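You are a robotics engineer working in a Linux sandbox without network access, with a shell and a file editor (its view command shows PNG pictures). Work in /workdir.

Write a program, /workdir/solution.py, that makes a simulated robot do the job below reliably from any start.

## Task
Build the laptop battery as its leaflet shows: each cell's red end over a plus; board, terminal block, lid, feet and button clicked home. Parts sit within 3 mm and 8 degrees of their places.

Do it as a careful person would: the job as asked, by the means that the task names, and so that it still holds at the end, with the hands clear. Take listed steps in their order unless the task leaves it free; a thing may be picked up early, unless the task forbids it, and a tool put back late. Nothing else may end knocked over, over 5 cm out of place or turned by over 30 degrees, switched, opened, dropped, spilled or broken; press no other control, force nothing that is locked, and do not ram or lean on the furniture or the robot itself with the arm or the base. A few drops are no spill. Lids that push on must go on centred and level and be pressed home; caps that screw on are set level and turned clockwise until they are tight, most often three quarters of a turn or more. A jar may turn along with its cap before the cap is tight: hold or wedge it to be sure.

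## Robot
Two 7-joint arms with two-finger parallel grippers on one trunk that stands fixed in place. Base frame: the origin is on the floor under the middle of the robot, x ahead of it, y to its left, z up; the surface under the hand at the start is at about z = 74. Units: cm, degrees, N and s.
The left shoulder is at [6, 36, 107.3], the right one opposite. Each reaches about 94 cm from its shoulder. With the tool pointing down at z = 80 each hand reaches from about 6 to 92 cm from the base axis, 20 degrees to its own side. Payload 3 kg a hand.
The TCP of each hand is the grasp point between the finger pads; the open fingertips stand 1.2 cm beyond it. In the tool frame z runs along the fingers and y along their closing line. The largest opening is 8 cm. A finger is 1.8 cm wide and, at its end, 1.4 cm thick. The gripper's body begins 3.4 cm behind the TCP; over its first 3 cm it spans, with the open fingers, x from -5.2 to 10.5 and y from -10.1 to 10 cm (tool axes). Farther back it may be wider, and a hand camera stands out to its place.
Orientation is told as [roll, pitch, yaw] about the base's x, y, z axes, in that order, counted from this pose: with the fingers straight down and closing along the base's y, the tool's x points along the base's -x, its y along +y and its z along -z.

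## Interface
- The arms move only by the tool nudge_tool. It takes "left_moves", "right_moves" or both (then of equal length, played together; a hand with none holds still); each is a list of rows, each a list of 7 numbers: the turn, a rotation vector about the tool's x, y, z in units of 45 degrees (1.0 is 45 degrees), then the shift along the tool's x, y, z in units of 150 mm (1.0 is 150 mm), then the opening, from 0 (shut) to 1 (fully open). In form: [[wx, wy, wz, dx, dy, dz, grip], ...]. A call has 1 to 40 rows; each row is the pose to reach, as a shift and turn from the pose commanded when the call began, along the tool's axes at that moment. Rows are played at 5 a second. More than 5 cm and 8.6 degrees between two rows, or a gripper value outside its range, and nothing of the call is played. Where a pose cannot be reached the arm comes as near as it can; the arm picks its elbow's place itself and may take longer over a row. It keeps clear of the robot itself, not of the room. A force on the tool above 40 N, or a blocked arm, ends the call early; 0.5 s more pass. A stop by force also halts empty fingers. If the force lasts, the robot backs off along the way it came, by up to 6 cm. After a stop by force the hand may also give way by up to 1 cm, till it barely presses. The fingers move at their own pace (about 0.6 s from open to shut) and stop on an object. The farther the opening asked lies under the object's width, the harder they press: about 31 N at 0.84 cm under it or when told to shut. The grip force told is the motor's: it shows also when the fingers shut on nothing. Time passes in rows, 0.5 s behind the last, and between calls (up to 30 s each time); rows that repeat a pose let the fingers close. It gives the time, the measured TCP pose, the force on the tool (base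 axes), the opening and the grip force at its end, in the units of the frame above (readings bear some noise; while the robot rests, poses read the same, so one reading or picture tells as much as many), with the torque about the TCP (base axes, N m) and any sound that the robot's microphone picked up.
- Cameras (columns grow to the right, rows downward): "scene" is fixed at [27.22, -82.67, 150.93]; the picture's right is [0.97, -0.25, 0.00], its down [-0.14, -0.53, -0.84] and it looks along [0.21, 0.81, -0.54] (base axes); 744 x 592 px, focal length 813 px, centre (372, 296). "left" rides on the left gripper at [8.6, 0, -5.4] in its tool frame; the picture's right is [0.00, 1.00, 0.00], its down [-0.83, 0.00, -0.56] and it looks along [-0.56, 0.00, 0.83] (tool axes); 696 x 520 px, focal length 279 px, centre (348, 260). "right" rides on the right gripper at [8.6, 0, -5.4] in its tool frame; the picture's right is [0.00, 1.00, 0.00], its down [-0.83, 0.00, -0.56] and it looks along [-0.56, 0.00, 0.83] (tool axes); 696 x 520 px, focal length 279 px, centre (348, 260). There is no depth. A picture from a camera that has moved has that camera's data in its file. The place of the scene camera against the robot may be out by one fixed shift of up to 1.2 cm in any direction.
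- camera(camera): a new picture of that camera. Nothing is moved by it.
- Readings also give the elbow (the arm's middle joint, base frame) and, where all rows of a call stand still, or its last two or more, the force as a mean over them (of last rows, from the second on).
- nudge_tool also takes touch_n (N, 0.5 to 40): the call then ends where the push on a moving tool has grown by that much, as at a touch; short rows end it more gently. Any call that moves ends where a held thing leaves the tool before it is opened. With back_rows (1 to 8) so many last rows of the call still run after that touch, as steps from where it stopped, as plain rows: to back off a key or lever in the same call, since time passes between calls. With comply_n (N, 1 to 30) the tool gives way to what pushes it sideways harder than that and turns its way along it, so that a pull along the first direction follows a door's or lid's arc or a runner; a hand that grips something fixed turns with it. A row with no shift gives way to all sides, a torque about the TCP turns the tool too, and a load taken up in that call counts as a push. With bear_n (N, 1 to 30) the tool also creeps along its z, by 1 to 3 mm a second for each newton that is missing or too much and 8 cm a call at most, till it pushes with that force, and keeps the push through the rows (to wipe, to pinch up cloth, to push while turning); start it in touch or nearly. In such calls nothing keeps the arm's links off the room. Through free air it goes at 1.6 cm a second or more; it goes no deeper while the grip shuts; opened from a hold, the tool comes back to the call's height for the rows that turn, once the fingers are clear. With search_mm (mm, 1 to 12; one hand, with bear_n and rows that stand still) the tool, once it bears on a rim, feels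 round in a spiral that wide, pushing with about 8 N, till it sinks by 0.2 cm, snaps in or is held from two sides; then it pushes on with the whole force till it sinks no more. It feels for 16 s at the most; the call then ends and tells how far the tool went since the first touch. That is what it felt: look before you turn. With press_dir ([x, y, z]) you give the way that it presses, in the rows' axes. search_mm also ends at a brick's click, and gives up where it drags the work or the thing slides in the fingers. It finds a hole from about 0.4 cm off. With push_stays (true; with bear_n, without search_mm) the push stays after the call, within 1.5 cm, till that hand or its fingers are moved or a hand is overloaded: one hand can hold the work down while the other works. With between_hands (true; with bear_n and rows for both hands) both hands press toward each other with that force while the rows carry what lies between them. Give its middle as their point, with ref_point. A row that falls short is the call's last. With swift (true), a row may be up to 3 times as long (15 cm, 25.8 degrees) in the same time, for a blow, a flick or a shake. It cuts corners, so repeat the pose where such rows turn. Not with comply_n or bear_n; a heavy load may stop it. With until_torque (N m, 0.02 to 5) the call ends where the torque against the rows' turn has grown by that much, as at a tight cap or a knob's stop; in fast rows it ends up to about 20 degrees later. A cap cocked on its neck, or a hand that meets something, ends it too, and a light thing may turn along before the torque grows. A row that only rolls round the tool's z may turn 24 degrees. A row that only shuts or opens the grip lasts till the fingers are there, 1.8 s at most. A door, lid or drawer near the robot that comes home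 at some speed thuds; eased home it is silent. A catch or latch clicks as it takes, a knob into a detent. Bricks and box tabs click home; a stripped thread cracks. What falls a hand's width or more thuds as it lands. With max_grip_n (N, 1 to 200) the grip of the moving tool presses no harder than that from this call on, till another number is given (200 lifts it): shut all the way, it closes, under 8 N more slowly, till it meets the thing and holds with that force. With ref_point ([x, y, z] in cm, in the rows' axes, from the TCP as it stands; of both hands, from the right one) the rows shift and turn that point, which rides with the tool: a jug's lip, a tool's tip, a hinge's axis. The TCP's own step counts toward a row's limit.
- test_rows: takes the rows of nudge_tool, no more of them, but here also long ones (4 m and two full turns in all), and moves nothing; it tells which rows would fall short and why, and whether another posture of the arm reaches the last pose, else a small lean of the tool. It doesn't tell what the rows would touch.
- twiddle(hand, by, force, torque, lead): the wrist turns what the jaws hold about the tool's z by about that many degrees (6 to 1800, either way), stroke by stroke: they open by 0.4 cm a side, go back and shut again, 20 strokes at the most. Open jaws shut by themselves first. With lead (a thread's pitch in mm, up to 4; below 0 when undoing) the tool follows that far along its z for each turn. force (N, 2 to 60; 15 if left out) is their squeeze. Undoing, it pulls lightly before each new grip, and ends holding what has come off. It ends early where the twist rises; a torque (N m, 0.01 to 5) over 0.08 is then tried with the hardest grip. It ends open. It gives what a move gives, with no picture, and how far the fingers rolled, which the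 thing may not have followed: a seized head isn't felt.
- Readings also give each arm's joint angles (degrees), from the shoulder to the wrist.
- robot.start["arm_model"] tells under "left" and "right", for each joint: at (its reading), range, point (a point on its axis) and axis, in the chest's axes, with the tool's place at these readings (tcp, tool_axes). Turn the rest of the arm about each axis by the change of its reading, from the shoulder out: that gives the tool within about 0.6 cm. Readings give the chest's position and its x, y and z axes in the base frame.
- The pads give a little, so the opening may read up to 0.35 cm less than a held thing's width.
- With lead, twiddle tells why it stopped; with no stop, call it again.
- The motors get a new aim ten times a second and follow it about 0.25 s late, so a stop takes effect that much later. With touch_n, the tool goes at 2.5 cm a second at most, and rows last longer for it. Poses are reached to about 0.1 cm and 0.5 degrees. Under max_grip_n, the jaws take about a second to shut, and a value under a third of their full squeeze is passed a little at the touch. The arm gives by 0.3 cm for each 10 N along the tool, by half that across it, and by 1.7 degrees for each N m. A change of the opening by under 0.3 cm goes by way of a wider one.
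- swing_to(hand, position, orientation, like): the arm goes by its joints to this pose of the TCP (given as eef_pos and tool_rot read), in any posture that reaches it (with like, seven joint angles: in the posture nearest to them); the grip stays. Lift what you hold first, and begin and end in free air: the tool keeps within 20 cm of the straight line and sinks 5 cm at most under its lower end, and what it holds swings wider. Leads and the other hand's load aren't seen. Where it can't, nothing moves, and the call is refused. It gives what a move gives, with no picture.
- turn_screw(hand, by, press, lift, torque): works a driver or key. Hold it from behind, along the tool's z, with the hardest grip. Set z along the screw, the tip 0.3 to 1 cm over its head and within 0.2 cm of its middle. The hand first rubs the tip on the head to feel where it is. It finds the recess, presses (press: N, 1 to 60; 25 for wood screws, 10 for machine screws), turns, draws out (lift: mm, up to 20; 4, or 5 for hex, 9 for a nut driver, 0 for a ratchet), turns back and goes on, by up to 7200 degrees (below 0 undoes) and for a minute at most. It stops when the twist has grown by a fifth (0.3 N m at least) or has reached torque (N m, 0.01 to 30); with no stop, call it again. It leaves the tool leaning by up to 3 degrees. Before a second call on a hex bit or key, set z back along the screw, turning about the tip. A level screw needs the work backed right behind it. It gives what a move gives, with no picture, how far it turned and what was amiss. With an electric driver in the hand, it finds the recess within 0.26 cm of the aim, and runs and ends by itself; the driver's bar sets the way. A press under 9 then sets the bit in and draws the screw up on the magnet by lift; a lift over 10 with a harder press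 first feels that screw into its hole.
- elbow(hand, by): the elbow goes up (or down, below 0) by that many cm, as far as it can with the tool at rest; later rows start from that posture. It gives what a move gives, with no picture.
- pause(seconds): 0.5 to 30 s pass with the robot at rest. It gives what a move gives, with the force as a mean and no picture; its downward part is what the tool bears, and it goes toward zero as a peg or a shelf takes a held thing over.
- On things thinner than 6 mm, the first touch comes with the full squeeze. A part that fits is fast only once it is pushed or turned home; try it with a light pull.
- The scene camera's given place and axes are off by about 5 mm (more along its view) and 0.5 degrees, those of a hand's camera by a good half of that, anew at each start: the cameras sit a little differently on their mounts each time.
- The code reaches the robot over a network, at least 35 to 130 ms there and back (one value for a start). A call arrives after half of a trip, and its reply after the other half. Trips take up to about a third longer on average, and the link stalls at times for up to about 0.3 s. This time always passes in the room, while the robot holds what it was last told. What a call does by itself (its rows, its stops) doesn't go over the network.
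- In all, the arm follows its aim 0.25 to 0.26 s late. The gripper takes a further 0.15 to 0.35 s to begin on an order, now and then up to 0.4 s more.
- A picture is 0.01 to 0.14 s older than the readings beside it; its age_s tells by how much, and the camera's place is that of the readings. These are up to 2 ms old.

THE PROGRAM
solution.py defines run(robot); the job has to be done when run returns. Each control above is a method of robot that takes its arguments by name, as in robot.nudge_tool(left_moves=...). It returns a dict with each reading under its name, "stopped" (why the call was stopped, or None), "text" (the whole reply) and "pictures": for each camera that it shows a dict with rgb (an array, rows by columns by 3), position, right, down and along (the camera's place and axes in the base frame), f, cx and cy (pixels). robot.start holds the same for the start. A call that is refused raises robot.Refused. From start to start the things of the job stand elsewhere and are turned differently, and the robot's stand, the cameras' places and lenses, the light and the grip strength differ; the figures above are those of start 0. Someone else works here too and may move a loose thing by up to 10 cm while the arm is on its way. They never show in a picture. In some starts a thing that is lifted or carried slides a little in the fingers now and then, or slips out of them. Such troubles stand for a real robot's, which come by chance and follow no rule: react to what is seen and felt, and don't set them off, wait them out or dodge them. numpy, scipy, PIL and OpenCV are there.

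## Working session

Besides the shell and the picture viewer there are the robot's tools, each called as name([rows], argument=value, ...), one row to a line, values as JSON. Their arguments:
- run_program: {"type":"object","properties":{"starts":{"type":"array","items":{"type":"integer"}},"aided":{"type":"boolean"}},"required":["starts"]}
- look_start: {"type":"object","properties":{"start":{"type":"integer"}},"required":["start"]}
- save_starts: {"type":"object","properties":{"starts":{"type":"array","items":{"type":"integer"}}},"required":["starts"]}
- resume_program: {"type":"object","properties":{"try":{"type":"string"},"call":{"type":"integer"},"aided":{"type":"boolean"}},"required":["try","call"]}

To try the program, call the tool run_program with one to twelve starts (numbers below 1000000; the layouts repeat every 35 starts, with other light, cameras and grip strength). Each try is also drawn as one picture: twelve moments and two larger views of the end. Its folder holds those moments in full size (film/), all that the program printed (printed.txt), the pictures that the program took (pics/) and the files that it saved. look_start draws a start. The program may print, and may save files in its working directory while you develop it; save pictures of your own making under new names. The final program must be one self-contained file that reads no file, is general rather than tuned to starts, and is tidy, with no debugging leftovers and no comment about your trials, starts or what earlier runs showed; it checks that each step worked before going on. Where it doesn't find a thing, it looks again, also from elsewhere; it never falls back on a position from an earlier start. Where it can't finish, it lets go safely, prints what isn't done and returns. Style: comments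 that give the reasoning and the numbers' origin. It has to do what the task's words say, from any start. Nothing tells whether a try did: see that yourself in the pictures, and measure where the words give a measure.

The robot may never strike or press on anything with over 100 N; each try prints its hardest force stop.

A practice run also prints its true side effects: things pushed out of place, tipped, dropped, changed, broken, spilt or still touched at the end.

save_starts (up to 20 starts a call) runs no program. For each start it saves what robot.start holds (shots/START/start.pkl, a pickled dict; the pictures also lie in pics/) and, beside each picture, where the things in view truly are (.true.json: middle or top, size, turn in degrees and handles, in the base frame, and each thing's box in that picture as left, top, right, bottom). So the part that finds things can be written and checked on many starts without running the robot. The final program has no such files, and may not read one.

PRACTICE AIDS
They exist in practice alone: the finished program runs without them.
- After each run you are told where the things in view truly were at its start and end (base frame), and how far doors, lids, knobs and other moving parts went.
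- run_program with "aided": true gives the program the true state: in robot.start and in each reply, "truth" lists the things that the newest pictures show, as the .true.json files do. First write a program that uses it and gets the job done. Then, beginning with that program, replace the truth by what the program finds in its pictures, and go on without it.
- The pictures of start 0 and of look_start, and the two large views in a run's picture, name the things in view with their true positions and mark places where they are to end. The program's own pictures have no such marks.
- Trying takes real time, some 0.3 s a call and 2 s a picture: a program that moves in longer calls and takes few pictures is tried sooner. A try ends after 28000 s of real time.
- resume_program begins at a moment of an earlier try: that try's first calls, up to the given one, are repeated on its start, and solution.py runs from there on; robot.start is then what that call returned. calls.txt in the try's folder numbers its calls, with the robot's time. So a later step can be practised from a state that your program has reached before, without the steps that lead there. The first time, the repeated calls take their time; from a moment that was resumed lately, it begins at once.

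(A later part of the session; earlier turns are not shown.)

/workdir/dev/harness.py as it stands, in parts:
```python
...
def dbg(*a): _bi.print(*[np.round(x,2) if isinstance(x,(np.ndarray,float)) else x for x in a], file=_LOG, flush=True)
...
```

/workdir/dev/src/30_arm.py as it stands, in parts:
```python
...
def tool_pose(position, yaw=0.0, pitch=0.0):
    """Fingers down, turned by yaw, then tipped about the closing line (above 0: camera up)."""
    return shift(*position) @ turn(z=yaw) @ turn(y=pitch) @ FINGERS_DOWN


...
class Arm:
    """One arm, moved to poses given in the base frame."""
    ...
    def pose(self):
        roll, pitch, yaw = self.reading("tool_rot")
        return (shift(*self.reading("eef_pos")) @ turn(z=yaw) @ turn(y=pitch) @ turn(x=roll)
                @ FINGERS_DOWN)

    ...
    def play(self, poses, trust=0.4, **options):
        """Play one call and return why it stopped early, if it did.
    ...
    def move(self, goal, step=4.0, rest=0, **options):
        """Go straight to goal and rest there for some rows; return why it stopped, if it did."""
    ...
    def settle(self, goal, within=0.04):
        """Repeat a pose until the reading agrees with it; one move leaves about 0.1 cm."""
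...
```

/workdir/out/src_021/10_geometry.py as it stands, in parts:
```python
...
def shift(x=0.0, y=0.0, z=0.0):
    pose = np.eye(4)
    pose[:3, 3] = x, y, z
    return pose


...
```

```bash
cd /workdir && cat dev/src/40_views.py dev/src/50_tray.py dev/src/60_fitting.py dev/src/65_search.py
```

```text
# ---------------------------------------------------------------------------
# Pictures
# ---------------------------------------------------------------------------

OPPONENT = np.array([[0.25, 1, 0], [0.5, -1, -1], [0.25, 0, 1]], np.float32)


def sample(image, pixels):
    """Bilinear values of the image at an array of (column, row) places; 0 outside it."""
    flat = pixels.reshape(-1, 2).astype(np.float32)
    width = 1024  # cv2.remap takes maps of fewer than 32767 rows and columns
    padded = np.pad(flat, ((0, width - len(flat) % width), (0, 0))).reshape(-1, width, 2)
    values = cv2.remap(image, padded, None, cv2.INTER_LINEAR)
    depth = image.shape[2:]
    return values.reshape(-1, *depth)[:len(flat)].reshape(*pixels.shape[:-1], *depth)


def blur(image, sigma):
    return cv2.GaussianBlur(image, (0, 0), sigma)


def slopes(image):
    """Change per pixel along the columns and along the rows."""
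    return (cv2.Sobel(image, cv2.CV_32F, 1, 0, scale=1 / 8),
            cv2.Sobel(image, cv2.CV_32F, 0, 1, scale=1 / 8))


def ramp(value, low, high):
    return np.clip((value - low) / (high - low), 0.0, 1.0)


def peaks(score, radius, least, count):
    """(row, column) of the highest local maxima."""
    score = score.astype(np.float32)
    around = cv2.dilate(score, np.ones((2 * radius + 1,) * 2, np.uint8))
    found = np.argwhere((score >= around) & (score > least))
    return [tuple(at) for at in found[np.argsort(-score[tuple(found.T)])][:count]]


def plane_grid(frame, x, y, pitch):
    """Points of the frame's xy plane: x grows along the columns, y along the rows."""
    xs, ys = np.meshgrid(np.arange(x[0], x[1] + 1e-6, pitch), np.arange(y[0], y[1] + 1e-6, pitch))
    return carry(frame, np.dstack([xs, ys, np.zeros_like(xs)]))


def camera_pose(picture):
    pose = shift(*picture["position"])
    axes = np.c_[picture["right"], picture["down"], picture["along"]]
    pose[:3, :3] = Rotation.from_matrix(axes).as_matrix()
    return pose


def tones_of(rgb):
    """Log brightness, log(red / green), log(blue / green): a shadow changes only the first."""
    return np.log(rgb + 8) @ OPPONENT


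def behind(eye, points, solids):
    """Which of the points one of these boxes hides from the eye."""
    middles, halves = (np.array(column) for column in zip(*solids))
    into = inv(middles)[:, :3]
    start = into @ np.append(eye, 1)
    rays = into[..., :3] @ (points - eye).T + 1e-9
    near, far = (-halves - start)[..., None] / rays, (halves - start)[..., None] / rays
    enters, leaves = np.minimum(near, far).max(1), np.maximum(near, far).min(1)
    return ((enters < leaves) & (enters < 1) & (leaves > 0)).any(0)


@dataclass
class Camera:
    mount: np.ndarray      # its pose in the tool's frame
    table_tone: float = 0.0


class View:
    """A picture of the hand camera, with the tool's pose and opening when it was taken."""

    def __init__(self, picture, tool, opening, camera):
        self.fine_rgb = blur(np.array(picture["rgb"], np.uint16) * 256, 0.6)
        self.focal = picture["f"]
        self.centre = np.array([picture["cx"], picture["cy"]]) - 0.5
        self.tool, self.camera = tool, camera
        self.fingers = finger_boxes(tool, opening)

    @property
    def eye(self):
        return place_of(self.tool @ self.camera.mount)

    def project(self, points):
        local = carry(inv(self.tool @ self.camera.mount), points)
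        return local[..., :2] / np.maximum(local[..., 2:], 0.01) * self.focal + self.centre

    def locate(self, points, pixels):
        """The pose of a flat thing whose points show at these pixels."""
        _, rotation, place = cv2.solvePnP(points, (pixels - self.centre) / self.focal, np.eye(3), None)
        return self.tool @ self.camera.mount @ shift(*place[:, 0]) @ turn(*np.degrees(rotation[:, 0]))

    @cached_property
    def framed(self):
        mask = np.zeros(self.fine_rgb.shape[:2], np.uint8)
        mask[6:-44, 6:-6] = 1  # the gripper's body can fill the last rows
        return mask

    @cached_property
    def unhidden(self):
        """1 where the hand's own fingers are not in the way."""
        mask = self.framed.copy()
        for solid in self.fingers:
            outline = cv2.convexHull(self.project(corners(solid)).round().astype(np.int32))
            cv2.fillConvexPoly(mask, outline, 0)
        return cv2.erode(mask, np.ones((7, 7), np.uint8))

    def shows(self, points):
        return sample(self.unhidden, self.project(points)) > 0

    def worth(self, points):
        """How much it tells about these points of a level plane: most where it looks straight down."""
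        rays = np.float32(self.eye - points)
        distance = np.sqrt(np.einsum("...i,...i", rays, rays))
        return self.shows(points) * (rays[..., 2] / distance) ** 10 / distance

    def sees(self, points, screens=()):
        """Like shows, but exact also between the fingers, and with other boxes in the way."""
        return (sample(self.framed, self.project(points)) > 0) & ~behind(
            self.eye, points, [*self.fingers, *screens])

    def rgb_at(self, points):
        return sample(self.fine_rgb, self.project(points)) / np.float32(256)

    def tones_at(self, points):
        return tones_of(self.rgb_at(points)) - self.camera.table_tone


# ---------------------------------------------------------------------------
# Finding the tray by its six red pluses, which also calibrate the camera
# ---------------------------------------------------------------------------

TABLE_ABOUT = 74.0     # given with the task; the calibration refines it


def spot_tray(view):
    """The tray's rough frame, if six red marks in this picture form its pattern."""
    pitch = 0.15
    x, y, _ = view.eye
    grid = plane_grid(shift(x, y, TABLE_ABOUT + PLUSES[0, 2]), (-25, 40), (-40, 40), pitch)
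    redness = view.tones_at(grid)[..., 1]
    seen = cv2.erode(view.shows(grid).astype(np.uint8), np.ones((9, 9), np.uint8))
    marks = (blur(redness, 0.25 / pitch) - blur(redness, 0.8 / pitch)) * seen
    best, best_score = None, 0.04
    for at in peaks(marks, 6, best_score, 80):
        # The kit faces the robot, with the tray's terminal end to the right.
        for yaw in np.arange(-150.0, -30.0, 1.0):
            frame = shift(*grid[at]) @ turn(z=yaw) @ shift(*-PLUSES[2])
            score = sample(marks, (carry(frame, PLUSES) - grid[0, 0])[:, :2] / pitch).min()
            if score > best_score:
                best, best_score = frame, score
    return best


def plus_pixel(view, tray, plus):
    """The pixel at the middle of this plus, or None where it is not in plain view."""
    ray = carry(inv(tray), view.eye) - plus
    if abs(ray[1]) > 0.36 * ray[2]:  # from farther aside, the tray's wall hides an arm of it
        return None
    middle, pitch = plus, 0.04
    for _ in range(3):
        grid = plane_grid(shift(*middle), (-1, 1), (-1, 1), pitch)
        if not view.shows(carry(tray, grid)).all():
            return None
        rgb = view.rgb_at(carry(tray, grid))
        redness = (rgb[..., 0] - rgb[..., 1]) / (rgb[..., 0] + rgb[..., 1] + 10)
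        ground, top = np.percentile(redness, (40, 95))
        if top - ground < 0.1:
            return None
        weight = ramp((redness - ground) / (top - ground), 0.3, 0.7)
        middle = (grid * weight[..., None]).sum((0, 1)) / weight.sum()
    whole = 0.55 < weight.sum() * pitch ** 2 < 1.0  # a plus covers 0.75 square cm
    return view.project(carry(tray, middle)) if whole else None


def plus_sightings(views, tray):
    found = [(view, plus, plus_pixel(view, tray, plus)) for view in views for plus in PLUSES]
    return [sighting for sighting in found if sighting[2] is not None]


def calibrate(views, tray):
    """Set the camera's true mount from views at several yaws and pitches; return the tray's frame."""
    camera = views[0].camera
    given = camera.mount

    def unpack(values):
        return nudged(tray, np.r_[values[:3], 0, 0, values[3]]), nudged(given, values[4:])

    def misses(values):
        frame, camera.mount = unpack(values)
        errors = [view.project(carry(frame, plus)) - pixel for view, plus, pixel in sightings]
        return np.r_[np.ravel(errors), 0.3 * values[4:]]  # the mount is near the given one

    values = np.zeros(10)
    for _ in range(3):
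        sightings = plus_sightings(views, unpack(values)[0])
        if len(sightings) < 2 * len(views):
            raise Setback("too few pluses are in view")
        values = least_squares(misses, values, loss="soft_l1", f_scale=0.3, diff_step=None).x
        errors = misses(values)
    if np.median(abs(errors)) > 0.6:
        raise Setback("the views of the pluses disagree")
    return unpack(values)[0]


def table_tone(views, tray):
    """The commonest tone around the tray, by mean shift from its yellower half."""
    points = plane_grid(tray, (-30, 30), (-20, 15), 0.5).reshape(-1, 3)
    tones = np.concatenate([tones_of(view.rgb_at(points))[view.shows(points)] for view in views])
    tone = np.median(tones[tones[:, 2] < np.median(tones[:, 2])], axis=0)
    for _ in range(5):
        tone = tones[norm((tones - tone)[:, 1:], axis=1) < 0.04].mean(0)
    return tone


# ---------------------------------------------------------------------------
# Fitting a thing's edges to one or more views
# ---------------------------------------------------------------------------

FAINT = 0.02           # change per pixel that half counts as an edge: five times the grain
TAP = 0.5              # pixels between the samples across an edge
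DOTS_PER_CLUE = 5.0    # neighbouring dots err alike, so this many count as one measurement


@dataclass(eq=False)
class Part:
    kind: Kind
    pose: np.ndarray
    support: float = 0.0   # share of its edges that the views show
    tint: float = 0.0      # how well its colour agrees

    @property
    def place(self):
        return place_of(self.pose)

    @property
    def solid(self):
        return self.pose, self.kind.half

    @property
    def kernel(self):
        """A box that no other thing can share; the lid is hollow, so there it lies at the top."""
        return self.pose @ shift(z=LID_TOP * (self.kind is LID)), np.maximum(0.5 * self.kind.half - 0.1, 0)

    @property
    def score(self):
        return self.support * ramp(self.tint, 0.05, 0.45)


def outline_in(view, kind, pose, screens):
    """The dots that this view sees: place, direction along and across the edge, weight, whether
    on the silhouette (there `across` points outward). All in the thing's own frame."""
    points, along, faces, line = kind.dots
    rays = unit(carry(inv(pose), view.eye) - points)
    facing = np.einsum("nfi,ni->nf", faces, rays) > 0
    rim = facing[:, 0] != facing[:, 1]
    shown = rim | (line & facing.all(1))
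    shown[shown] = view.sees(carry(pose, points[shown]), screens)
    across = np.cross(along, rays)
    across *= np.where((across * faces.sum(1)).sum(1) < 0, -1, 1)[:, None]
    return points[shown], along[shown], unit(across[shown]), norm(across[shown], axis=1), rim[shown]


def edge_evidence(view, kind, pose, screens, taps):
    """For each dot: how edge-like the picture is at these pixel offsets across it, how those
    offsets change with the pose, its middle tap's offset, its weight, and if it runs lengthwise."""
    points, along, across, weight, rim = outline_in(view, kind, pose, screens)
    moved = view.project(carry(pose, points + 0.01 * across)) - view.project(carry(pose, points))
    pixel = 0.01 / norm(moved, axis=1, keepdims=True)
    # Staggering the taps lets their rounding average out over the dots.
    stagger = (np.arange(len(points)) * 0.618 % 1 - 0.5) * TAP
    line = points[:, None] + (stagger[:, None] + taps)[..., None] * (across * pixel)[:, None]
    one, other = (view.rgb_at(carry(pose, line + side * (along * pixel)[:, None])) for side in (-1, 1))
    rgb = (one + other) / 2
    level = rgb.mean(-1) + 8
    step = norm(np.gradient(rgb, TAP, axis=1) @ OPPONENT, axis=-1)
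    askew = norm((one - other) / 2 @ OPPONENT, axis=-1)
    evidence = np.maximum(step ** 2 - 3 * askew ** 2, 0) / (step ** 2 + (FAINT * level) ** 2)
    evidence *= (step > np.roll(step, 1, 1)) & (step >= np.roll(step, -1, 1))
    # On the silhouette, the thing's tint has to lie on the inner side.
    like = kind.likeness(tones_of(rgb) - view.camera.table_tone)
    inner, outer = np.roll(like, 3, 1), np.roll(like, -4, 1)
    evidence[rim] *= (0.3 + 0.7 * ramp(inner - 0.5 * outer, 0.0, 0.4))[rim]
    evidence[:, :4] = evidence[:, -4:] = 0
    slope = np.c_[across, np.radians(np.cross(points, across))] / pixel
    return evidence, slope, stagger, weight, abs(along[:, np.argmax(kind.size)]) > 0.7


def balanced(shown, weight, lengthwise):
    """The share of the edges shown; a thing slid along itself must not score by its long ones."""
    overall = shown @ weight / weight.sum()
    return np.sqrt(np.prod([(shown[group] @ weight[group] + 2 * overall) / (weight[group].sum() + 2)
                            for group in (lengthwise, ~lengthwise)]))


def fit(kind, guess, views, slack, screens=(), reaches=(12, 8, 5)):
    """The part near this pose whose edges agree best with the views.

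    `slack` is how far off the guess may be: a matrix that turns six standard normal numbers into
    a change of pose. Many such changes slide towards the nearest edges, and the best one wins;
    each round looks for edges within its reach, in pixels.
    """
    random = np.random.default_rng(0)
    best, support = np.zeros(6), 0.0
    for reach in reaches:
        pose = nudged(guess, slack @ best)
        taps = np.arange(-reach, reach + TAP / 2, TAP)
        found = [edge_evidence(view, kind, pose, screens, taps) for view in views]
        evidence, slope, stagger, weight, lengthwise = (np.concatenate(column) for column in zip(*found))
        if weight.sum() < 12:
            return Part(kind, pose)
        slope = slope @ slack
        tries = best + random.normal(size=(2 + (reach - 5) * 12, 6)) * (reach - 5) / (reaches[0] - 4)
        tries[0] = best

        def at(table):
            index = np.rint(((tries - best) @ slope.T - stagger + reach) / TAP).astype(int)
            return table[np.arange(len(table)), np.clip(index, 0, len(taps) - 1)]

        for width in (reach / 6, 0.8):
            near = np.exp(-0.5 * ((taps[:, None] - taps) / width) ** 2)
            mass = evidence @ near + 1e-6
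            pull = (evidence * taps) @ near / mass + (stagger + slope @ best)[:, None]
            for _ in range(5):
                trust = at(mass / (mass + 0.2)) * weight / (DOTS_PER_CLUE * (width / 2) ** 2)
                normal = (trust[:, None] * slope.T) @ slope + np.eye(6)
                tries = np.linalg.solve(normal, ((trust * at(pull)) @ slope)[..., None])[..., 0]
        shown = np.minimum(at(mass), 1)
        winner = np.argmax(shown @ weight / DOTS_PER_CLUE - (tries ** 2).sum(1) / 2)
        best, support = tries[winner], balanced(shown[winner], weight, lengthwise)
    pose = nudged(guess, slack @ best)
    return Part(kind, pose, support, np.mean(kind.likeness(tones_on(views, pose, kind.core, screens))))


def tones_on(views, pose, points, screens=()):
    """The tones in which the views see these points of a thing (the table's, if none does)."""
    points = carry(pose, points)
    tones = np.concatenate([view.tones_at(points)[view.sees(points, screens)] for view in views])
    return tones if len(tones) else np.zeros((1, 3))


def lying_slack(kind, pose, aside, up, lean, yaw):
    """Slack for a thing at rest, given along and about the level and upright axes."""
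    slack = np.kron(np.eye(2), pose[:3, :3].T) * [aside, aside, up, lean, lean, yaw]
    if kind.axis is not None:
        slack[3 + kind.axis] = 0
    return slack


def held_slack(part, slide, pivot):
    """Slack for a part, posed in the tool's frame, that slides along the pads and pivots where they touch it."""
    nearest = carry(part.pose, np.clip(carry(inv(part.pose), PAD), -part.kind.half, part.kind.half))
    apart = norm((nearest - PAD)[:, ::2], axis=1)
    touch = shift(*PAD[apart < apart.min() + 0.08].mean(0))
    changes = np.diag([slide, 0.02, slide, 0.3, pivot, 0.3])
    return np.column_stack([difference(part.pose, nudged(touch, change) @ inv(touch) @ part.pose)
                            for change in changes])


# ---------------------------------------------------------------------------
# Searching the table
# ---------------------------------------------------------------------------

class Chart:
    """A level plane as several views show it together; each point mostly from right above."""

    def __init__(self, views, frame, x, y, pitch):
        self.origin, self.pitch = frame @ shift(x[0], y[0]), pitch
        grid = plane_grid(frame, x, y, pitch)
        self.xs = x[0] + pitch * np.arange(grid.shape[1])
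        self.ys = y[0] + pitch * np.arange(grid.shape[0])
        total = np.zeros((*grid.shape[:2], 6), np.float32)
        rough = np.array([view.worth(grid[::10, ::10]) for view in views])
        for view, matters in zip(views, rough > 0.15 * rough.max(0)):
            if not matters.any():
                continue
            patch = tuple(slice(max(10 * at.min() - 10, 0), 10 * at.max() + 11) for at in matters.nonzero())
            tones = view.tones_at(grid[patch]).astype(np.float32)
            dx, dy = slopes(tones - 0.7 * blur(tones, 3))  # which takes out soft shadows
            xx, yy, xy = (np.einsum("ijk,ijk->ij", a, b) for a, b in ((dx, dx), (dy, dy), (dx, dy)))
            power = xx + yy + 0.5 * blur(xx + yy, 3) + (FAINT / 2) ** 2
            # Twice an edge's angle, so that dark to light counts the same as light to dark.
            layers = np.dstack([tones, (xx - yy) / power, 2 * xy / power, np.ones_like(power)])
            total[patch] += layers * view.worth(grid[patch])[..., None]
        weight = total[..., 5:] + 1e-12
        self.tones, self.seen = total[..., :3] / weight, weight[..., 0] > 1e-5
        self.grain = blur(total[..., 3:5] / weight, 0.8)

    def places(self, pixels):
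        return carry(self.origin, np.c_[np.asarray(pixels) * self.pitch, np.zeros(len(pixels))])


def top_outline(kind, posture):
    """The outline seen from above, as four sides: its height, points and outward normals."""
    x, y, z = abs(posture[:3, :3]) @ kind.half
    if kind.axis is not None and abs(posture[2, kind.axis]) > 0.5:
        return 2 * z, circle(x).reshape(4, 8, 2), circle(1.0).reshape(4, 8, 2)
    share = np.linspace(0.1, 0.9, 8)[:, None]
    sides = sides_of(rectangle((-x, x), (-y, y)), 0)
    points = np.array([a + (b - a) * share for a, b, _ in sides])
    normals = np.array([[out] * len(share) for _, _, out in sides])
    return 2 * z if kind.axis is None else z, points[..., :2], normals[..., :2]


def outline_matches(chart, kind, posture, allowed, count):
    """(score, place, yaw) where the chart shows this outline with the kind's tint in it."""
    _, outline, normals = top_outline(kind, posture)
    like = (kind.likeness(chart.tones) * chart.seen).astype(np.float32)
    # A plate may stand on the white cell rest, so it has to stand out by brightness instead.
    standing_out = 3 * chart.tones[..., 0] if kind is PLATE else like
    busy = blur(norm(chart.grain, axis=-1), 6) > (0.12 if max(kind.size) < 10 else 0.0)
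    spots = np.argwhere((busy & (blur(like, 1.5) > 0.12))[::2, ::2])[:, ::-1] * 2
    spots = spots[allowed(chart.places(spots))]
    best, best_yaw = np.zeros((2, *like.shape), np.float32)

    def around(image, points, yaw):
        offsets = np.rint(points @ turn(z=yaw)[:2, :2].T / chart.pitch).astype(int)
        strides = (1, like.shape[1])
        index = (spots @ strides)[:, None, None] + offsets @ strides
        return image.reshape(like.size, *image.shape[2:]).take(index, axis=0, mode="clip")

    # One step of the yaw moves the outline's ends by 2.5 pixels.
    for yaw in np.arange(0.0, 180.0, min(15.0, np.degrees(2.5 * chart.pitch / max(kind.half)))):
        doubled = 2 * (np.arctan2(normals[..., 1], normals[..., 0]) + np.radians(yaw))
        wanted = np.float32(np.dstack([np.cos(doubled), np.sin(doubled)]))
        sides = np.einsum("nsij,sij->ns", around(chart.grain, outline, yaw), wanted) / 8
        inner, outer = 0.7 * outline[:, 1::5], (outline + 3.5 * chart.pitch * normals)[:, 1::5]
        contrast = around(standing_out, inner, yaw) - around(standing_out, outer, yaw)
        sides += 0.4 * np.clip(contrast, -0.7, 0.7).mean(2)
        tinted = ramp(around(like, inner, yaw).mean((1, 2)), 0.05, 0.5)
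        score = (sides.mean(1) + sides.min(1)) / 2 * tinted
        better = score > best[spots[:, 1], spots[:, 0]]
        at = spots[better, 1], spots[better, 0]
        best[at], best_yaw[at] = score[better], yaw
    return [(best[at], chart.places([at[::-1]])[0], best_yaw[at]) for at in peaks(best, 4, 0.08, count)]


def lids_by_label(view):
    """Rough poses of the lid, however it leans: its label is a bright quadrangle on a dark ground."""
    label = np.c_[LABEL, np.full(4, LID_TOP)]
    brightness = (tones_of(view.fine_rgb / np.float32(256)) - view.camera.table_tone)[..., 0]
    for level in (-0.45, -0.75):  # halfway between label and lid, in the light and in shade
        for contour in cv2.findContours(np.uint8(brightness > level), cv2.RETR_LIST, cv2.CHAIN_APPROX_SIMPLE)[0]:
            outline = cv2.approxPolyDP(cv2.convexHull(contour, clockwise=True), 6, True)[:, 0]
            if len(outline) != 4 or cv2.contourArea(contour) < max(1200, 0.9 * cv2.contourArea(outline)):
                continue
            for pixels in (np.roll(outline, first, 0) for first in range(4)):
                pose = view.locate(label, pixels)
                miss = abs(view.project(carry(pose, label)) - pixels).max()
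                if miss < 2 and pose[2, 2] > 0.2 and -2 < pose[2, 3] - TABLE_ABOUT < 8:
                    yield pose


def nearest_views(views, place, count=5):
    showing = [view for view in views if view.shows(place[None])[0]]
    return sorted(showing, key=lambda view: norm((view.eye - place) * [1, 1, 0.5]))[:count]


def right_way_round(kind, pose, views, screens=()):
    """Of the poses with this same outline, the one whose marks lie where the views see them."""
    def tone(twin, points):
        return np.mean(tones_on(views, pose @ twin, np.array(points), screens), axis=0)

    if kind is CELL:
        return pose @ max(HALF_TURNS, key=lambda twin: tone(twin, [(2.5, 0, 0.8), (2.9, 0, 0.8)])[1])
    if kind is BOARD:  # its gold fingers are at the lower edge
        fingers = [(0, y, -0.65) for y in np.linspace(-1.8, 1.8, 30)]
        return pose @ max(FLIPS, key=lambda flip: tone(flip, fingers) @ (1, 1, -1) + (pose @ flip)[2, 2])
    if kind is LID:  # the white label reaches farther towards the window
        label_end = [(x, y, LID_TOP) for x in (4.0, 4.7, 5.4) for y in (-1.5, 0, 1.5)]
        return pose @ max(HALF_TURNS, key=lambda twin: tone(twin, label_end)[0])
    return pose


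def mark_evidence(kind, pose, views, screens):
    """Above 0 if the face that should bear the mark looks marked, below 0 if it looks plain."""
    face = pose @ shift(z=kind.marked_face * kind.half[2])
    points = plane_grid(face, *np.outer(kind.half[:2], (-0.55, 0.55)), 0.04)

    def facing(view):
        return (kind.marked_face * unit(view.eye - place_of(face)) @ pose[:3, 2] > 0.25
                and view.sees(points.reshape(-1, 3), screens).all())

    def roughness(view):
        lengthwise = view.tones_at(points).mean(int(kind.half[1] > kind.half[0]))
        return norm(np.std(lengthwise[3:] - lengthwise[:-3], axis=0))

    dbg('MARK', kind.name, pose[:3, 2], *(100 * float(roughness(view)) for view in filter(facing, views)))
    return np.log(max(map(roughness, filter(facing, views)), default=kind.mark) / kind.mark)


class Sweep:
    """Some views of one area of the table, which is given by its spans in the frame."""

    def __init__(self, views, frame, x, y):
        self.views, self.frame, self.spans = views, frame, (x, y)
        self.charts = {}

    def covers(self, place):
        return all(low < at < high for at, (low, high) in zip(carry(inv(self.frame), place), self.spans))

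    def chart(self, height, pitch):
        key = round(height * 2) / 2, pitch
        if key not in self.charts:
            self.charts[key] = Chart(self.views, self.frame @ shift(z=key[0]), *self.spans, pitch)
        return self.charts[key]

    def guesses(self, kind, posture, floor, allowed, count):
        """(score, rough pose) where such a thing may rest on a floor this high above the table."""
        pitch = 0.25 if max(kind.size) > 10 else 0.1
        chart = self.chart(floor + top_outline(kind, posture)[0], pitch)
        height = self.frame[2, 3] + floor + kind.extent(posture)
        return [(score, shift(*place[:2], height) @ turn(z=yaw_of(self.frame) + yaw) @ posture)
                for score, place, yaw in outline_matches(chart, kind, posture, allowed, count)]
```

```bash
cd /workdir && cat dev/harness.py dev/check.py; cat lg; ls runs; for r in runs/018 runs/020; do for d in $r/*/; do echo $d $(grep -c "LOWERED board" $d/log.txt 2>/dev/null) $(grep "LOWERED board" $d/log.txt | awk '{print $3}' | tr '\n' ' '); done; done
```

```text
# ======================= practice harness (not part of the final program) =======================
import json as _json, time as _time, traceback as _tb, builtins as _bi
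np.set_printoptions(suppress=True, linewidth=200)
_LOG = open('log.txt', 'w'); _META = open('views.jsonl', 'w'); _T0=_time.time()
def dbg(*a): _bi.print(*[np.round(x,2) if isinstance(x,(np.ndarray,float)) else x for x in a], file=_LOG, flush=True)
def print(*a): _bi.print(*a); dbg('PRINT',*a)
def _near(r):
    ro, pi, ya = r['left_tool_rot']; T = shift(*r['left_eef_pos']) @ turn(z=ya) @ turn(y=pi) @ turn(x=ro) @ FINGERS_DOWN
    ts = [(norm(np.array(t['centre']) - place_of(T)), i, t) for i, t in enumerate(r.get('truth') or [])]
    if not ts or min(ts)[0] > 2.5: return ''
    t = min(ts)[2]
    return '| %s %s tilt %s' % (t['name'][-5:], np.round(carry(inv(T), t['centre']), 1), t['tilt'])
class _Spy:
    def __init__(s, robot):
        s._r = robot; s.start = robot.start; s.Refused = robot.Refused; s.last = robot.start; s.n = 0; s.pics = 0; s.truth = robot.start.get('truth')
    def __getattr__(s, name):
        f = getattr(s._r, name)
        def call(**kw):
            r = f(**kw); s.n += 1
            if name == 'camera':
                s.truth = r.get('truth'); p = r['pictures'][kw['camera']]
                _META.write(_json.dumps(dict(n=s.n, cam=kw['camera'], pos=s.last['left_eef_pos'], rot=s.last['left_tool_rot'], w=s.last['left_width'], truth=s.truth)) + '\n'); _META.flush()
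                dbg('  . %d pic %d' % (s.n, s.pics)); s.pics += 1
            elif name == 'test_rows': dbg('  . %d test' % s.n, r['text'][:150])
            else:
                s.last = r
                extra = {k: v for k, v in r.items() if not k.startswith(('left_', 'right_', 'chest', 'stop', 'left joints', 'right joints')) and k not in ('text', 'truth', 'pictures', 'time_s')}
                dbg('  . %d t%.0f' % (s.n, r['time_s']), {k: np.round(v).tolist() if k == 'like' else v for k, v in kw.items() if not k.endswith(('moves','_dir','tion'))} or '', r['left_eef_pos'], r['left_tool_rot'], 'F', r['left_contact_force'], 'w', r['left_width'], 'q', [round(q) for q in r['left_joint angles']], 'e', round(r['left_elbow'][1]), (r['stopped'] or '')[8:100], extra or '', _near(r))
            return r
        return call
_explore = Scout.explore
def _ex(self):
    try: _explore(self)
    finally:
        if self.bench: np.savez('cal.npz', tray=self.bench.frame, mount=self.camera.mount, tone=self.camera.table_tone)
Scout.explore = _ex
_look = Scout.look
def _lk(self):
    v = _look(self)
    if SPY.truth and self.bench:
        for t in SPY.truth:
            c = np.array(t['centre'])
            if norm((c - place_of(v.tool))[:2]) < 2.6: dbg('     truth', t['name'], c, 'uvz', carry(inv(self.bench.frame), c), 'yaw', t['yaw'], 'tilt', t['tilt'], 'tool', carry(inv(v.tool), c), 'held', place_of(self.held.pose) if self.held else '')
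    return v
Scout.look = _lk
_run = run
def run(robot):
    global SPY
    SPY = _Spy(robot)
    try: _run(SPY)
    except BaseException:
        dbg(_tb.format_exc()); raise
    finally: dbg('REAL', round(_time.time()-_T0), 'cpu', round(_time.process_time()))
"""check.py RUN: per try, the worst true misses of the hidden parts at the last look before the lid (aided), own measures, and clicks"""
exec(open('dev/load.py').read())
import re
for run in sorted(glob.glob('runs/%s_*'%sys.argv[1]),key=start_of):
    if not os.path.exists(run+'/cal.npz'): continue
    tray=np.load(run+'/cal.npz')['tray']; log=open(run+'/log.txt').read(); last={}
    for m in map(json.loads,open(run+'/views.jsonl')):
        for t in m['truth'] or []:
            k=KINDS.get(t['name'].split()[-1]); c=carry(inv(tray),t['centre'])
            for s in SEATS[:12]:
                if s.kind is k and norm(c-s.place)<1.2: last[s]=(norm(c-s.place),max(0 if k is CELL else min(t['tilt'],180-t['tilt']),abs(wrap(t['yaw']+90)) if k is CELL else abs(abs(t['yaw'])-90)))
    heard=' '.join(re.findall(r"'heard': '([^']*)'",log))
    own=[np.array(m.split(),float) for m in re.findall(r'THERE (?:cell|contact plate|board) True \d \S+ \[(.*?)\]',log)][-11:]
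    print(run[5:],'seen %d'%len(last),'worst',np.max(list(last.values()) or [[0,0]],0),'own %.2f'%max([norm(o[:2]) for o in own] or [9]),'snap',heard.count('snap'),'pop',heard.count('pop'),'thud',heard.count('thud'),'searches',log.count('SEARCHED'),'boardtries',log.count('LOWERED board'),'setbacks',log.count('Looking again'),re.findall(r'REAL.*',log))
#!/bin/sh
# lg RUN START FROM TO : log lines between two call numbers
awk -v a=$3 -v b=$4 '/^  \. /{n=$2+0} n>=a && n<=b' runs/$1_start$2/log.txt | grep -v '^     truth' | grep -v ' pic [0-9]*$' | sed -E 's/ q \[[^]]*\] e -?[0-9]+//; s/in row [0-9]+ \(left hand\): //; s/the force on the tool changed by as much as was asked/TOUCH/; s/; the com[a-z ]*//; s/\{.touch_n.: ([0-9.]*)\}/T\1/; s/, / /g' | cut -c1-${5:-150}
002_start1
004_start0
005_start0
007_start0
008_start0
009_start0
010_start1
010_start10
010_start12
010_start17
010_start2
010_start21
010_start25
010_start3
010_start31
010_start5
010_start8
010_start9
011_start0
012_start1
012_start11
012_start12
012_start17
012_start2
012_start25
012_start3
012_start4
012_start5
012_start6
012_start7
012_start9
013_start1
013_start11
013_start12
013_start13
013_start17
013_start2
013_start25
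013_start3
013_start5
013_start6
013_start7
013_start9
014_start0
014_start11
014_start2
015_start21
015_start5
015_start8
016_start21
016_start5
016_start8
017_start10
017_start17
017_start18
017_start19
017_start20
017_start22
017_start25
017_start29
017_start31
017_start34
017_start6
017_start8
018_start10
018_start14
018_start15
018_start16
018_start20
018_start23
018_start24
018_start26
018_start27
018_start28
018_start29
018_start31
019_start1
019_start12
019_start3
019_start30
019_start32
019_start33
019_start4
019_start7
020_start36
020_start38
020_start39
020_start40
020_start41
020_start42
020_start44
020_start47
020_start48
020_start65
020_start67
020_start68
021_start36
021_start39
021_start44
021_start68
runs/018/*/
runs/020/*/grep: runs/018/*//log.txt: No such file or directory
grep: runs/020/*//log.txt: No such file or directory
```

```bash
cd /workdir && for d in runs/017_* runs/018_* runs/019_* runs/020_*; do echo $d $(grep -E "LOWERED board|PRESSED" $d/log.txt | grep -A1 "LOWERED board" | grep LOWERED | awk '{print $3"/"$4}' | tr '\n' ' '); done; ./lg 020 48 320 345 170; grep -n "truth board" runs/020_start48/log.txt | tail -12 | cut -c1-170
```

```text
runs/017_start10 0.75/0
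runs/017_start17 0.08/1
runs/017_start18 0.04/1
runs/017_start19 0.04/0
runs/017_start20 0.55/0 -0.02/0
runs/017_start22 0.71/0
runs/017_start25 0.64/0
runs/017_start29 0.49/0
runs/017_start31 0.81/0 0.7/0 0.0/0
runs/017_start34 0.08/1
runs/017_start6 0.04/1
runs/017_start8 0.08/1
runs/018_start10 0.03/1
runs/018_start14 0.04/1
runs/018_start15 0.03/1
runs/018_start16 -0.01/1
runs/018_start20 0.02/1
runs/018_start23
runs/018_start24 0.02/1
runs/018_start26 0.03/1
runs/018_start27 0.35/0 0.01/0
runs/018_start28 0.02/1
runs/018_start29 0.04/1
runs/018_start31 0.04/1
runs/019_start1 0.54/0 0.05/1
runs/019_start12
runs/019_start3 0.64/0 0.02/1
runs/019_start30
runs/019_start32
runs/019_start33
runs/019_start4
runs/019_start7 0.03/1
runs/020_start36 0.5/0 0.48/0
runs/020_start38 0.04/1
runs/020_start39
runs/020_start40 0.03/1
runs/020_start41 0.06/1
runs/020_start42 0.04/1
runs/020_start44
runs/020_start47 0.04/1
runs/020_start48 0.64/0 0.56/0 0.61/0 0.64/0 0.6/0 0.61/0 0.7/0 0.07/1
runs/020_start65 0.05/0
runs/020_start67 0.05/1
runs/020_start68 0.03/1
  . 320 t554  [36.2 10.56 80.25] [-0.2 0.1 -90.3] F [0.4 -0.3 0.6] w 4.32   | board [0.  0.  1.4] tilt 0
  . 321 t556  [48.72 5.15 80.35] [0.1 0.4 -90.3] F [-0.4 -0.3 0.0] w 4.32   | board [ 0.  -0.   1.4] tilt 0
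HELD board [ 0.06 -0.02  1.34] [ 0.02  0.02  0.01  0.   -0.81  0.  ] 0.72 wide [ 0.01  0.02  0.01  0.02 -0.75 -0.01] 0.71
  . 323 t558 T8.0 [48.69 5.01 78.36] [0.1 -0.5 -90.0] F [-0.3 0.5 0.4] w 4.32   | board [0.  0.  1.4] tilt 1
  . 324 t559  [48.76 5.15 78.22] [0.1 -0.5 -90.0] F [0.0 -0.2 -0.1] w 4.32   | board [0.1 0.  1.3] tilt 1
  . 325 t560  [48.77 5.15 78.23] [0.1 -0.5 -90.0] F [0.3 0.8 0.9] w 4.32   | board [0.1 0.  1.3] tilt 1
  . 326 t561  [48.67 5.09 78.36] [0.1 -0.5 -90.0] F [-0.9 -0.5 -0.4] w 4.32   | board [0.  0.  1.4] tilt 1
  . 327 t562  [48.76 5.15 78.24] [-0.4 -0.7 -89.9] F [0.9 0.2 0.4] w 4.32   | board [0.1 0.  1.3] tilt 1
  . 328 t563  [48.71 4.98 78.24] [0.1 -0.5 -90.0] F [-0.7 -0.7 -0.7] w 4.32   | board [ 0.  -0.   1.3] tilt 1
  . 329 t564 T4.0 [48.71 5.05 77.92] [0.1 -0.4 -90.0] F [-0.2 1.2 0.7] w 4.32 TOUCH| board [ 0.1 -0.   1.3] tilt 0
LOWERED board 0.64 0
  . 330 t566  [48.57 5.12 80.26] [0.1 -0.5 -90.0] F [0.8 0.1 -0.7] w 4.32   | board [-0.   0.   1.4] tilt 1
HELD board [ 0.06 -0.02  1.34] [-0.    0.   -0.    0.02  0.43  0.06] 0.74 wide [-0.01  0.    0.   -0.    0.4   0.06] 0.73
  . 332 t568 T8.0 [48.69 5.05 78.24] [0.0 -0.4 -90.5] F [-0.6 0.4 -0.5] w 4.32   | board [0.1 0.  1.3] tilt 0
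  . 333 t568  [48.71 5.06 78.25] [0.0 -0.4 -90.5] F [-0.5 0.8 0.6] w 4.32   | board [ 0.  -0.   1.3] tilt 0
  . 334 t570  [48.73 5.17 78.27] [-0.1 0.0 -89.9] F [0.2 -0.5 -0.1] w 4.32   | board [ 0.  -0.   1.4] tilt 0
  . 335 t570  [48.73 5.19 78.37] [-0.1 0.0 -90.0] F [-0.9 -0.7 0.0] w 4.32   | board [ 0.  -0.   1.3] tilt 0
  . 336 t571  [48.73 5.12 78.24] [0.1 -0.5 -90.0] F [0.2 0.6 -0.9] w 4.32   | board [-0.  -0.   1.3] tilt 1
  . 337 t572  [48.73 5.11 78.25] [0.1 -0.5 -90.0] F [0.0 0.0 0.0] w 4.32   | board [ 0.  -0.   1.3] tilt 1
  . 338 t575 T4.0 [48.83 5.14 77.84] [-0.2 0.0 -90.0] F [0.0 0.2 0.1] w 4.32 TOUCH| board [ 0.1 -0.   1.3] tilt 0
LOWERED board 0.56 0
  . 339 t576  [48.76 5.11 80.3] [-0.1 0.0 -89.9] F [0.7 -0.1 -1.0] w 4.32   | board [ 0.1 -0.1  1.3] tilt 0
HELD board [ 0.06 -0.02  1.34] [ 0.    0.   -0.    0.02 -0.21  0.02] 0.75 wide [ 0.02  0.   -0.01  0.02 -0.32  0.03] 0.75
  . 341 t578 T8.0 [48.64 5.04 78.23] [0.0 -0.4 -90.5] F [-0.8 -0.4 0.3] w 4.32   | board [ 0.1 -0.   1.3] tilt 0
  . 342 t579  [48.69 4.96 78.34] [0.0 -0.4 -90.4] F [-0.2 0.1 -0.1] w 4.32   | board [0.  0.  1.3] tilt 0
  . 343 t580  [48.76 5.01 78.24] [0.0 -0.4 -90.0] F [0.2 1.0 0.1] w 4.32   | board [-0.   0.   1.3] tilt 0
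  . 344 t582 T4.0 [48.77 5.12 77.89] [0.0 -0.4 -90.0] F [-0.4 1.3 0.0] w 4.32 TOUCH| board [-0.   0.   1.3] tilt 0
LOWERED board 0.61 0
  . 345 t583  [48.7 5.1 80.22] [0.0 -0.4 -89.9] F [0.1 0.3 0.5] w 4.32   | board [0.  0.  1.3] tilt 0
```

```bash
cd /workdir && grep "truth" runs/020_start48/log.txt | grep -i board | tail -14 | cut -c1-190; echo; for s in 38 40 41 42 47 65 67 68; do grep "truth" runs/020_start$s/log.txt | grep -i board | tail -3 | cut -c1-190; done; python dev/check.py 020
```

```text
     truth protection board [36.2 10.5 75.4] uvz [  5.04 -12.51   1.46] yaw -90.0 tilt 0 tool [0.12 0.17 3.9 ] held 
     truth protection board [48.7  5.2 79. ] uvz [10.33 -0.01  5.06] yaw -90.0 tilt 0 tool [ 0.04 -0.02  1.35] held [0.06 0.   1.35]
     truth protection board [48.6  5.1 78.9] uvz [10.43 -0.11  4.96] yaw -90.0 tilt 1 tool [-0.01  0.03  1.36] held [ 0.06 -0.02  1.34]
     truth protection board [48.7  5.2 79. ] uvz [10.33 -0.01  5.06] yaw -90.0 tilt 0 tool [ 0.09 -0.06  1.3 ] held [ 0.06 -0.02  1.34]
     truth protection board [48.7  5.1 78.9] uvz [10.43 -0.01  4.96] yaw -90.0 tilt 0 tool [0.01 0.   1.32] held [ 0.06 -0.02  1.34]
     truth protection board [48.7  5.4 79. ] uvz [10.13 -0.01  5.06] yaw -90.0 tilt 0 tool [0.08 0.01 1.33] held [ 0.06 -0.02  1.34]
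     truth protection board [48.8  5.2 79. ] uvz [10.33  0.09  5.06] yaw -90.0 tilt 0 tool [0.04 0.05 1.32] held [ 0.06 -0.02  1.33]
     truth protection board [48.6  5.1 78.9] uvz [10.43 -0.11  4.96] yaw -90.0 tilt 1 tool [ 0.03 -0.05  1.36] held [ 0.06 -0.02  1.34]
     truth protection board [48.6  5.  78.9] uvz [10.53 -0.11  4.96] yaw -90.0 tilt 0 tool [ 0.06 -0.01  1.3 ] held [ 0.06 -0.02  1.34]
     truth protection board [48.7  5.2 76. ] uvz [10.33 -0.01  2.06] yaw -90.0 tilt 0 tool [-0.04 -0.01  3.32] held 
     truth protection board [48.7  5.2 76. ] uvz [10.33 -0.01  2.06] yaw -90.0 tilt 0 tool [ 2.08 -0.01  4.68] held [0.04 0.   1.38]
     truth protection board [48.8  5.2 76. ] uvz [10.33  0.09  2.06] yaw -90.0 tilt 0 tool [2.08 0.13 3.33] held 
     truth protection board [48.7  5.2 76. ] uvz [10.33 -0.01  2.06] yaw -90.0 tilt 0 tool [-0.51  1.85  4.98] held [-0.04  0.    1.13]
     truth protection board [48.7  5.1 76. ] uvz [10.43 -0.01  2.06] yaw -90.0 tilt 0 tool [-0.69  1.89  4.51] held 

     truth protection board [68.7  5.2 76. ] uvz [10.34 -0.    2.  ] yaw -90.0 tilt 0 tool [2.11 0.03 3.15] held 
     truth protection board [68.7  5.2 76. ] uvz [10.34 -0.    2.  ] yaw -90.0 tilt 0 tool [-1.72 -0.48  5.09] held [-0.07  0.    0.98]
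     truth protection board [68.7  5.2 76. ] uvz [10.34 -0.    2.  ] yaw -90.0 tilt 0 tool [-2.06 -0.59  4.6 ] held 
     truth protection board [58.7  5.2 76. ] uvz [10.36 -0.    2.05] yaw -89.0 tilt 0 tool [2.03 0.15 3.32] held 
     truth protection board [58.7  5.2 76. ] uvz [10.36 -0.    2.05] yaw -89.0 tilt 0 tool [-2.02  0.47  4.82] held [-0.01  0.    1.04]
     truth protection board [58.7  5.2 76. ] uvz [10.36 -0.    2.05] yaw -89.0 tilt 0 tool [-1.86  0.45  4.56] held 
     truth protection board [63.7  5.2 76. ] uvz [10.35 -0.02  1.98] yaw -90.0 tilt 0 tool [ 2.09 -0.1   3.35] held 
     truth protection board [63.8  5.2 76. ] uvz [10.35  0.08  1.98] yaw -90.0 tilt 0 tool [ 0.49 -1.84  4.94] held [0.19 0.   1.17]
     truth protection board [63.8  5.2 76. ] uvz [10.35  0.08  1.98] yaw -90.0 tilt 0 tool [ 0.39 -1.93  4.86] held 
     truth protection board [63.7  5.2 76. ] uvz [10.35 -0.01  2.04] yaw -90.0 tilt 0 tool [ 2.14 -0.05  3.31] held 
     truth protection board [63.7  5.2 76. ] uvz [10.35 -0.01  2.04] yaw -90.0 tilt 0 tool [-1.99 -0.05  4.86] held [-0.02  0.    1.1 ]
     truth protection board [63.7  5.2 76. ] uvz [10.35 -0.01  2.04] yaw -90.0 tilt 0 tool [-2.01 -0.01  4.57] held 
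     truth protection board [63.7 10.2 76. ] uvz [10.35 -0.02  2.01] yaw -90.0 tilt 0 tool [ 2.06 -0.07  3.24] held 
     truth protection board [63.7 10.2 76. ] uvz [10.35 -0.02  2.01] yaw -90.0 tilt 0 tool [-0.67 -1.58  4.66] held [0.02 0.   1.09]
     truth protection board [63.7 10.2 76. ] uvz [10.35 -0.02  2.01] yaw -90.0 tilt 0 tool [-1.1  -1.62  4.51] held 
     truth protection board [48.7  5.2 76. ] uvz [10.33 -0.02  2.05] yaw -90.0 tilt 0 tool [ 2.13 -0.05  3.3 ] held 
     truth protection board [48.7  5.2 76. ] uvz [10.33 -0.02  2.05] yaw -90.0 tilt 0 tool [-1.75 -0.48  4.82] held [0.01 0.   1.07]
     truth protection board [48.7  5.2 76. ] uvz [10.33 -0.02  2.05] yaw -90.0 tilt 0 tool [-1.85 -0.61  4.49] held 
     truth protection board [68.7  5.2 76. ] uvz [10.36  0.01  1.97] yaw -90.0 tilt 0 tool [3.04 0.08 2.75] held 
     truth protection board [68.7  5.2 76. ] uvz [10.36  0.01  1.97] yaw -90.0 tilt 0 tool [ 0.58 -1.62  5.06] held [0.29 0.   1.19]
     truth protection board [68.7  5.2 76. ] uvz [10.36  0.01  1.97] yaw -90.0 tilt 0 tool [ 0.45 -1.63  4.88] held 
     truth protection board [63.7 10.2 76. ] uvz [10.35 -0.02  2.04] yaw -90.0 tilt 0 tool [ 2.1  -0.12  3.35] held 
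     truth protection board [63.7 10.2 76. ] uvz [10.35 -0.02  2.04] yaw -90.0 tilt 0 tool [-0.9  -1.64  4.77] held [0.03 0.   1.1 ]
     truth protection board [63.7 10.2 76. ] uvz [10.35 -0.02  2.04] yaw -90.0 tilt 0 tool [-1.13 -1.65  4.45] held 
020_start36 seen 12 worst [0.2 1. ] own 0.15 snap 6 pop 0 thud 0 searches 1 boardtries 2 setbacks 5 ['REAL 1138 cpu 40']
020_start38 seen 12 worst [0.19 1.  ] own 0.22 snap 6 pop 0 thud 0 searches 0 boardtries 1 setbacks 1 ['REAL 927 cpu 21']
020_start39 seen 9 worst [0.14 1.  ] own 0.16 snap 0 pop 0 thud 0 searches 1 boardtries 0 setbacks 5 ['REAL 4101 cpu 389']
020_start40 seen 12 worst [0.15 1.  ] own 0.14 snap 6 pop 0 thud 0 searches 1 boardtries 1 setbacks 0 ['REAL 887 cpu 28']
020_start41 seen 12 worst [0.14 0.  ] own 0.13 snap 6 pop 0 thud 0 searches 0 boardtries 1 setbacks 0 ['REAL 934 cpu 18']
020_start42 seen 12 worst [0.16 0.  ] own 0.14 snap 6 pop 0 thud 0 searches 1 boardtries 1 setbacks 0 ['REAL 833 cpu 17']
020_start44 seen 9 worst [0.16 1.  ] own 0.15 snap 0 pop 0 thud 2 searches 1 boardtries 0 setbacks 3 ['REAL 3358 cpu 325']
020_start47 seen 12 worst [0.13 1.  ] own 0.10 snap 6 pop 0 thud 0 searches 3 boardtries 1 setbacks 0 ['REAL 1007 cpu 20']
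020_start48 seen 12 worst [0.15 0.  ] own 0.16 snap 6 pop 0 thud 0 searches 0 boardtries 8 setbacks 0 ['REAL 926 cpu 21']
020_start65 seen 12 worst [0.21 1.  ] own 0.17 snap 6 pop 0 thud 0 searches 2 boardtries 1 setbacks 1 ['REAL 896 cpu 20']
020_start67 seen 12 worst [0.21 1.  ] own 0.16 snap 6 pop 0 thud 0 searches 0 boardtries 1 setbacks 0 ['REAL 855 cpu 16']
020_start68 seen 12 worst [0.15 1.  ] own 0.14 snap 7 pop 1 thud 0 searches 3 boardtries 1 setbacks 2 ['REAL 916 cpu 24']
```

```bash
cd /workdir && cat dev/short.py; cat > dev/t_board.py <<'EOF'

def run(robot):
    robot.start.setdefault("arm_model", {"left": dict(point=np.zeros((7,3)), axis=np.ones((7,3)), range=np.zeros((7,2)))})
    arm = Arm(robot, "left"); arm.opening = 0.0
    for mode in (dict(bear_n=6, comply_n=1), dict(bear_n=9)):
      for dy in (-0.1, 0.1, -0.17, 0.17):
        tool = tool_pose((48.72, 5.2 + dy, 77.28), -90)
        arm.move(shift(z=1.5) @ arm.aim, step=0.3, rest=1)
        above = shift(z=1.0) @ tool
        arm.move(above, step=0.5, rest=1); arm.settle(above)
        arm.move(shift(z=0.35) @ tool, step=0.1, touch_n=4.0)
        dbg('TOUCHED', mode, dy, arm.pose[:3, 3] - tool[:3, 3])
        if arm.reply['stopped']:
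            arm.play([arm.aim] * 4, press_dir=arm.downward, **mode)
            dbg('BORE', dy, arm.pose[:3, 3] - tool[:3, 3])
EOF
./mk dev/t_board.py; head -c 600 runs/020_start48/calls.txt; grep -n "^ *329\b" runs/020_start48/calls.txt
```

```text
# ---- practice only: ends the try after the cells, or after two fruitless searches ----
class _Done(BaseException): pass
_step, _run0, _vain = Builder.step, run, []
def _sstep(self, seat):
    if not any(p.kind is seat.kind for p in self.bench.loose): _vain.append(1)
    if seat.kind is BOARD or len(_vain) > 1: raise _Done()
    return _step(self, seat)
Builder.step = _sstep
def run(robot):
    try: _run0(robot)
    except _Done: print('cut short', len(_vain))
1 3.2 s nudge_tool
2 5.8 s nudge_tool
3 8.0 s nudge_tool
4 8.0 s camera
5 11.8 s nudge_tool
6 11.9 s camera
7 13.7 s nudge_tool
8 13.8 s camera
9 17.2 s nudge_tool
10 17.3 s camera
11 20.5 s nudge_tool
12 20.6 s camera
13 22.4 s nudge_tool
14 22.5 s camera
15 25.1 s nudge_tool
16 25.2 s camera
17 28.4 s nudge_tool
18 28.5 s camera
19 31.0 s nudge_tool
20 31.1 s camera
21 33.0 s nudge_tool
22 33.0 s camera
23 35.1 s nudge_tool
24 35.2 s camera
25 37.2 s nudge_tool
26 37.3 s camera
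27 39.1 s nudge_tool
28 39.2 s camera
29 41.0 s nudge_tool
30 41.1 s camera
31 43.1 s nudge_tool
32 43.2 s camera
3329:329 564.5 s nudge_tool
```

resume_program(try="020_start48", call=329, aided=true)

```text
start 48: the program ran to its end; ended at 631 s after 47 calls; force stops 0; side effects: bt guard is still touched; picture: runs/022_start48/film.png
truly, at the start (base frame, cm): battery cell middle [28.2, 28.3, 74.9], turned 36.0 degrees; battery cell middle [37.8, 51.0, 74.9], turned -28.0 degrees; battery cell middle [60.6, 39.3, 75.3], turned -19.0 degrees; battery cell middle [48.2, 34.1, 74.9], turned 1.0 degrees; battery cell middle [55.2, 49.2, 74.9], turned 35.0 degrees; battery cell middle [37.2, 32.5, 74.9], turned -21.0 degrees; contact plate middle [42.8, 13.2, 74.9], turned -159.0 degrees; contact plate middle [28.9, 16.6, 74.9], turned 26.0 degrees; contact plate middle [39.1, 0.7, 74.9], turned 144.0 degrees; contact plate middle [42.0, -7.8, 74.9], turned -3.0 degrees; protection board middle [36.2, 10.5, 75.4], turned -90.0 degrees; terminal block middle [56.7, -4.9, 75.2], turned -116.0 degrees; battery lid middle [63.3, 11.1, 74.9], turned -90.0 degrees; battery foot middle [55.5, 14.6, 74.5], turned -90.0 degrees; battery foot middle [46.3, -7.0, 74.5], turned -63.0 degrees; release button middle [31.1, 3.9, 74.6], turned -47.0 degrees
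truly, at the end (base frame, cm): battery cell middle [50.5, 10.5, 76.0], turned -90.0 degrees; battery cell middle [47.1, 10.4, 76.0], turned -90.0 degrees; battery cell middle [50.5, 24.8, 76.0], turned -90.0 degrees; battery cell middle [50.5, 17.7, 76.0], turned -90.0 degrees; battery cell middle [47.1, 17.7, 76.0], turned -90.0 degrees; battery cell middle [47.0, 24.8, 76.0], turned -90.0 degrees; contact plate middle [48.7, 28.5, 76.0], turned -90.0 degrees; contact plate middle [48.7, 6.9, 76.0], turned 90.0 degrees; contact plate middle [48.7, 14.1, 76.0], turned 90.0 degrees; protection board middle [48.8, 5.4, 76.6], turned -90.0 degrees; terminal block middle [56.7, -4.9, 75.2], turned -116.0 degrees; battery lid middle [63.3, 11.1, 74.9], turned -90.0 degrees; battery foot middle [55.5, 14.6, 74.5], turned -90.0 degrees; battery foot middle [46.3, -7.0, 74.5], turned -63.0 degrees; release button middle [31.1, 3.9, 74.6], turned -47.0 degrees; battery shell middle [48.7, 15.4, 75.4], turned -90.0 degrees
```

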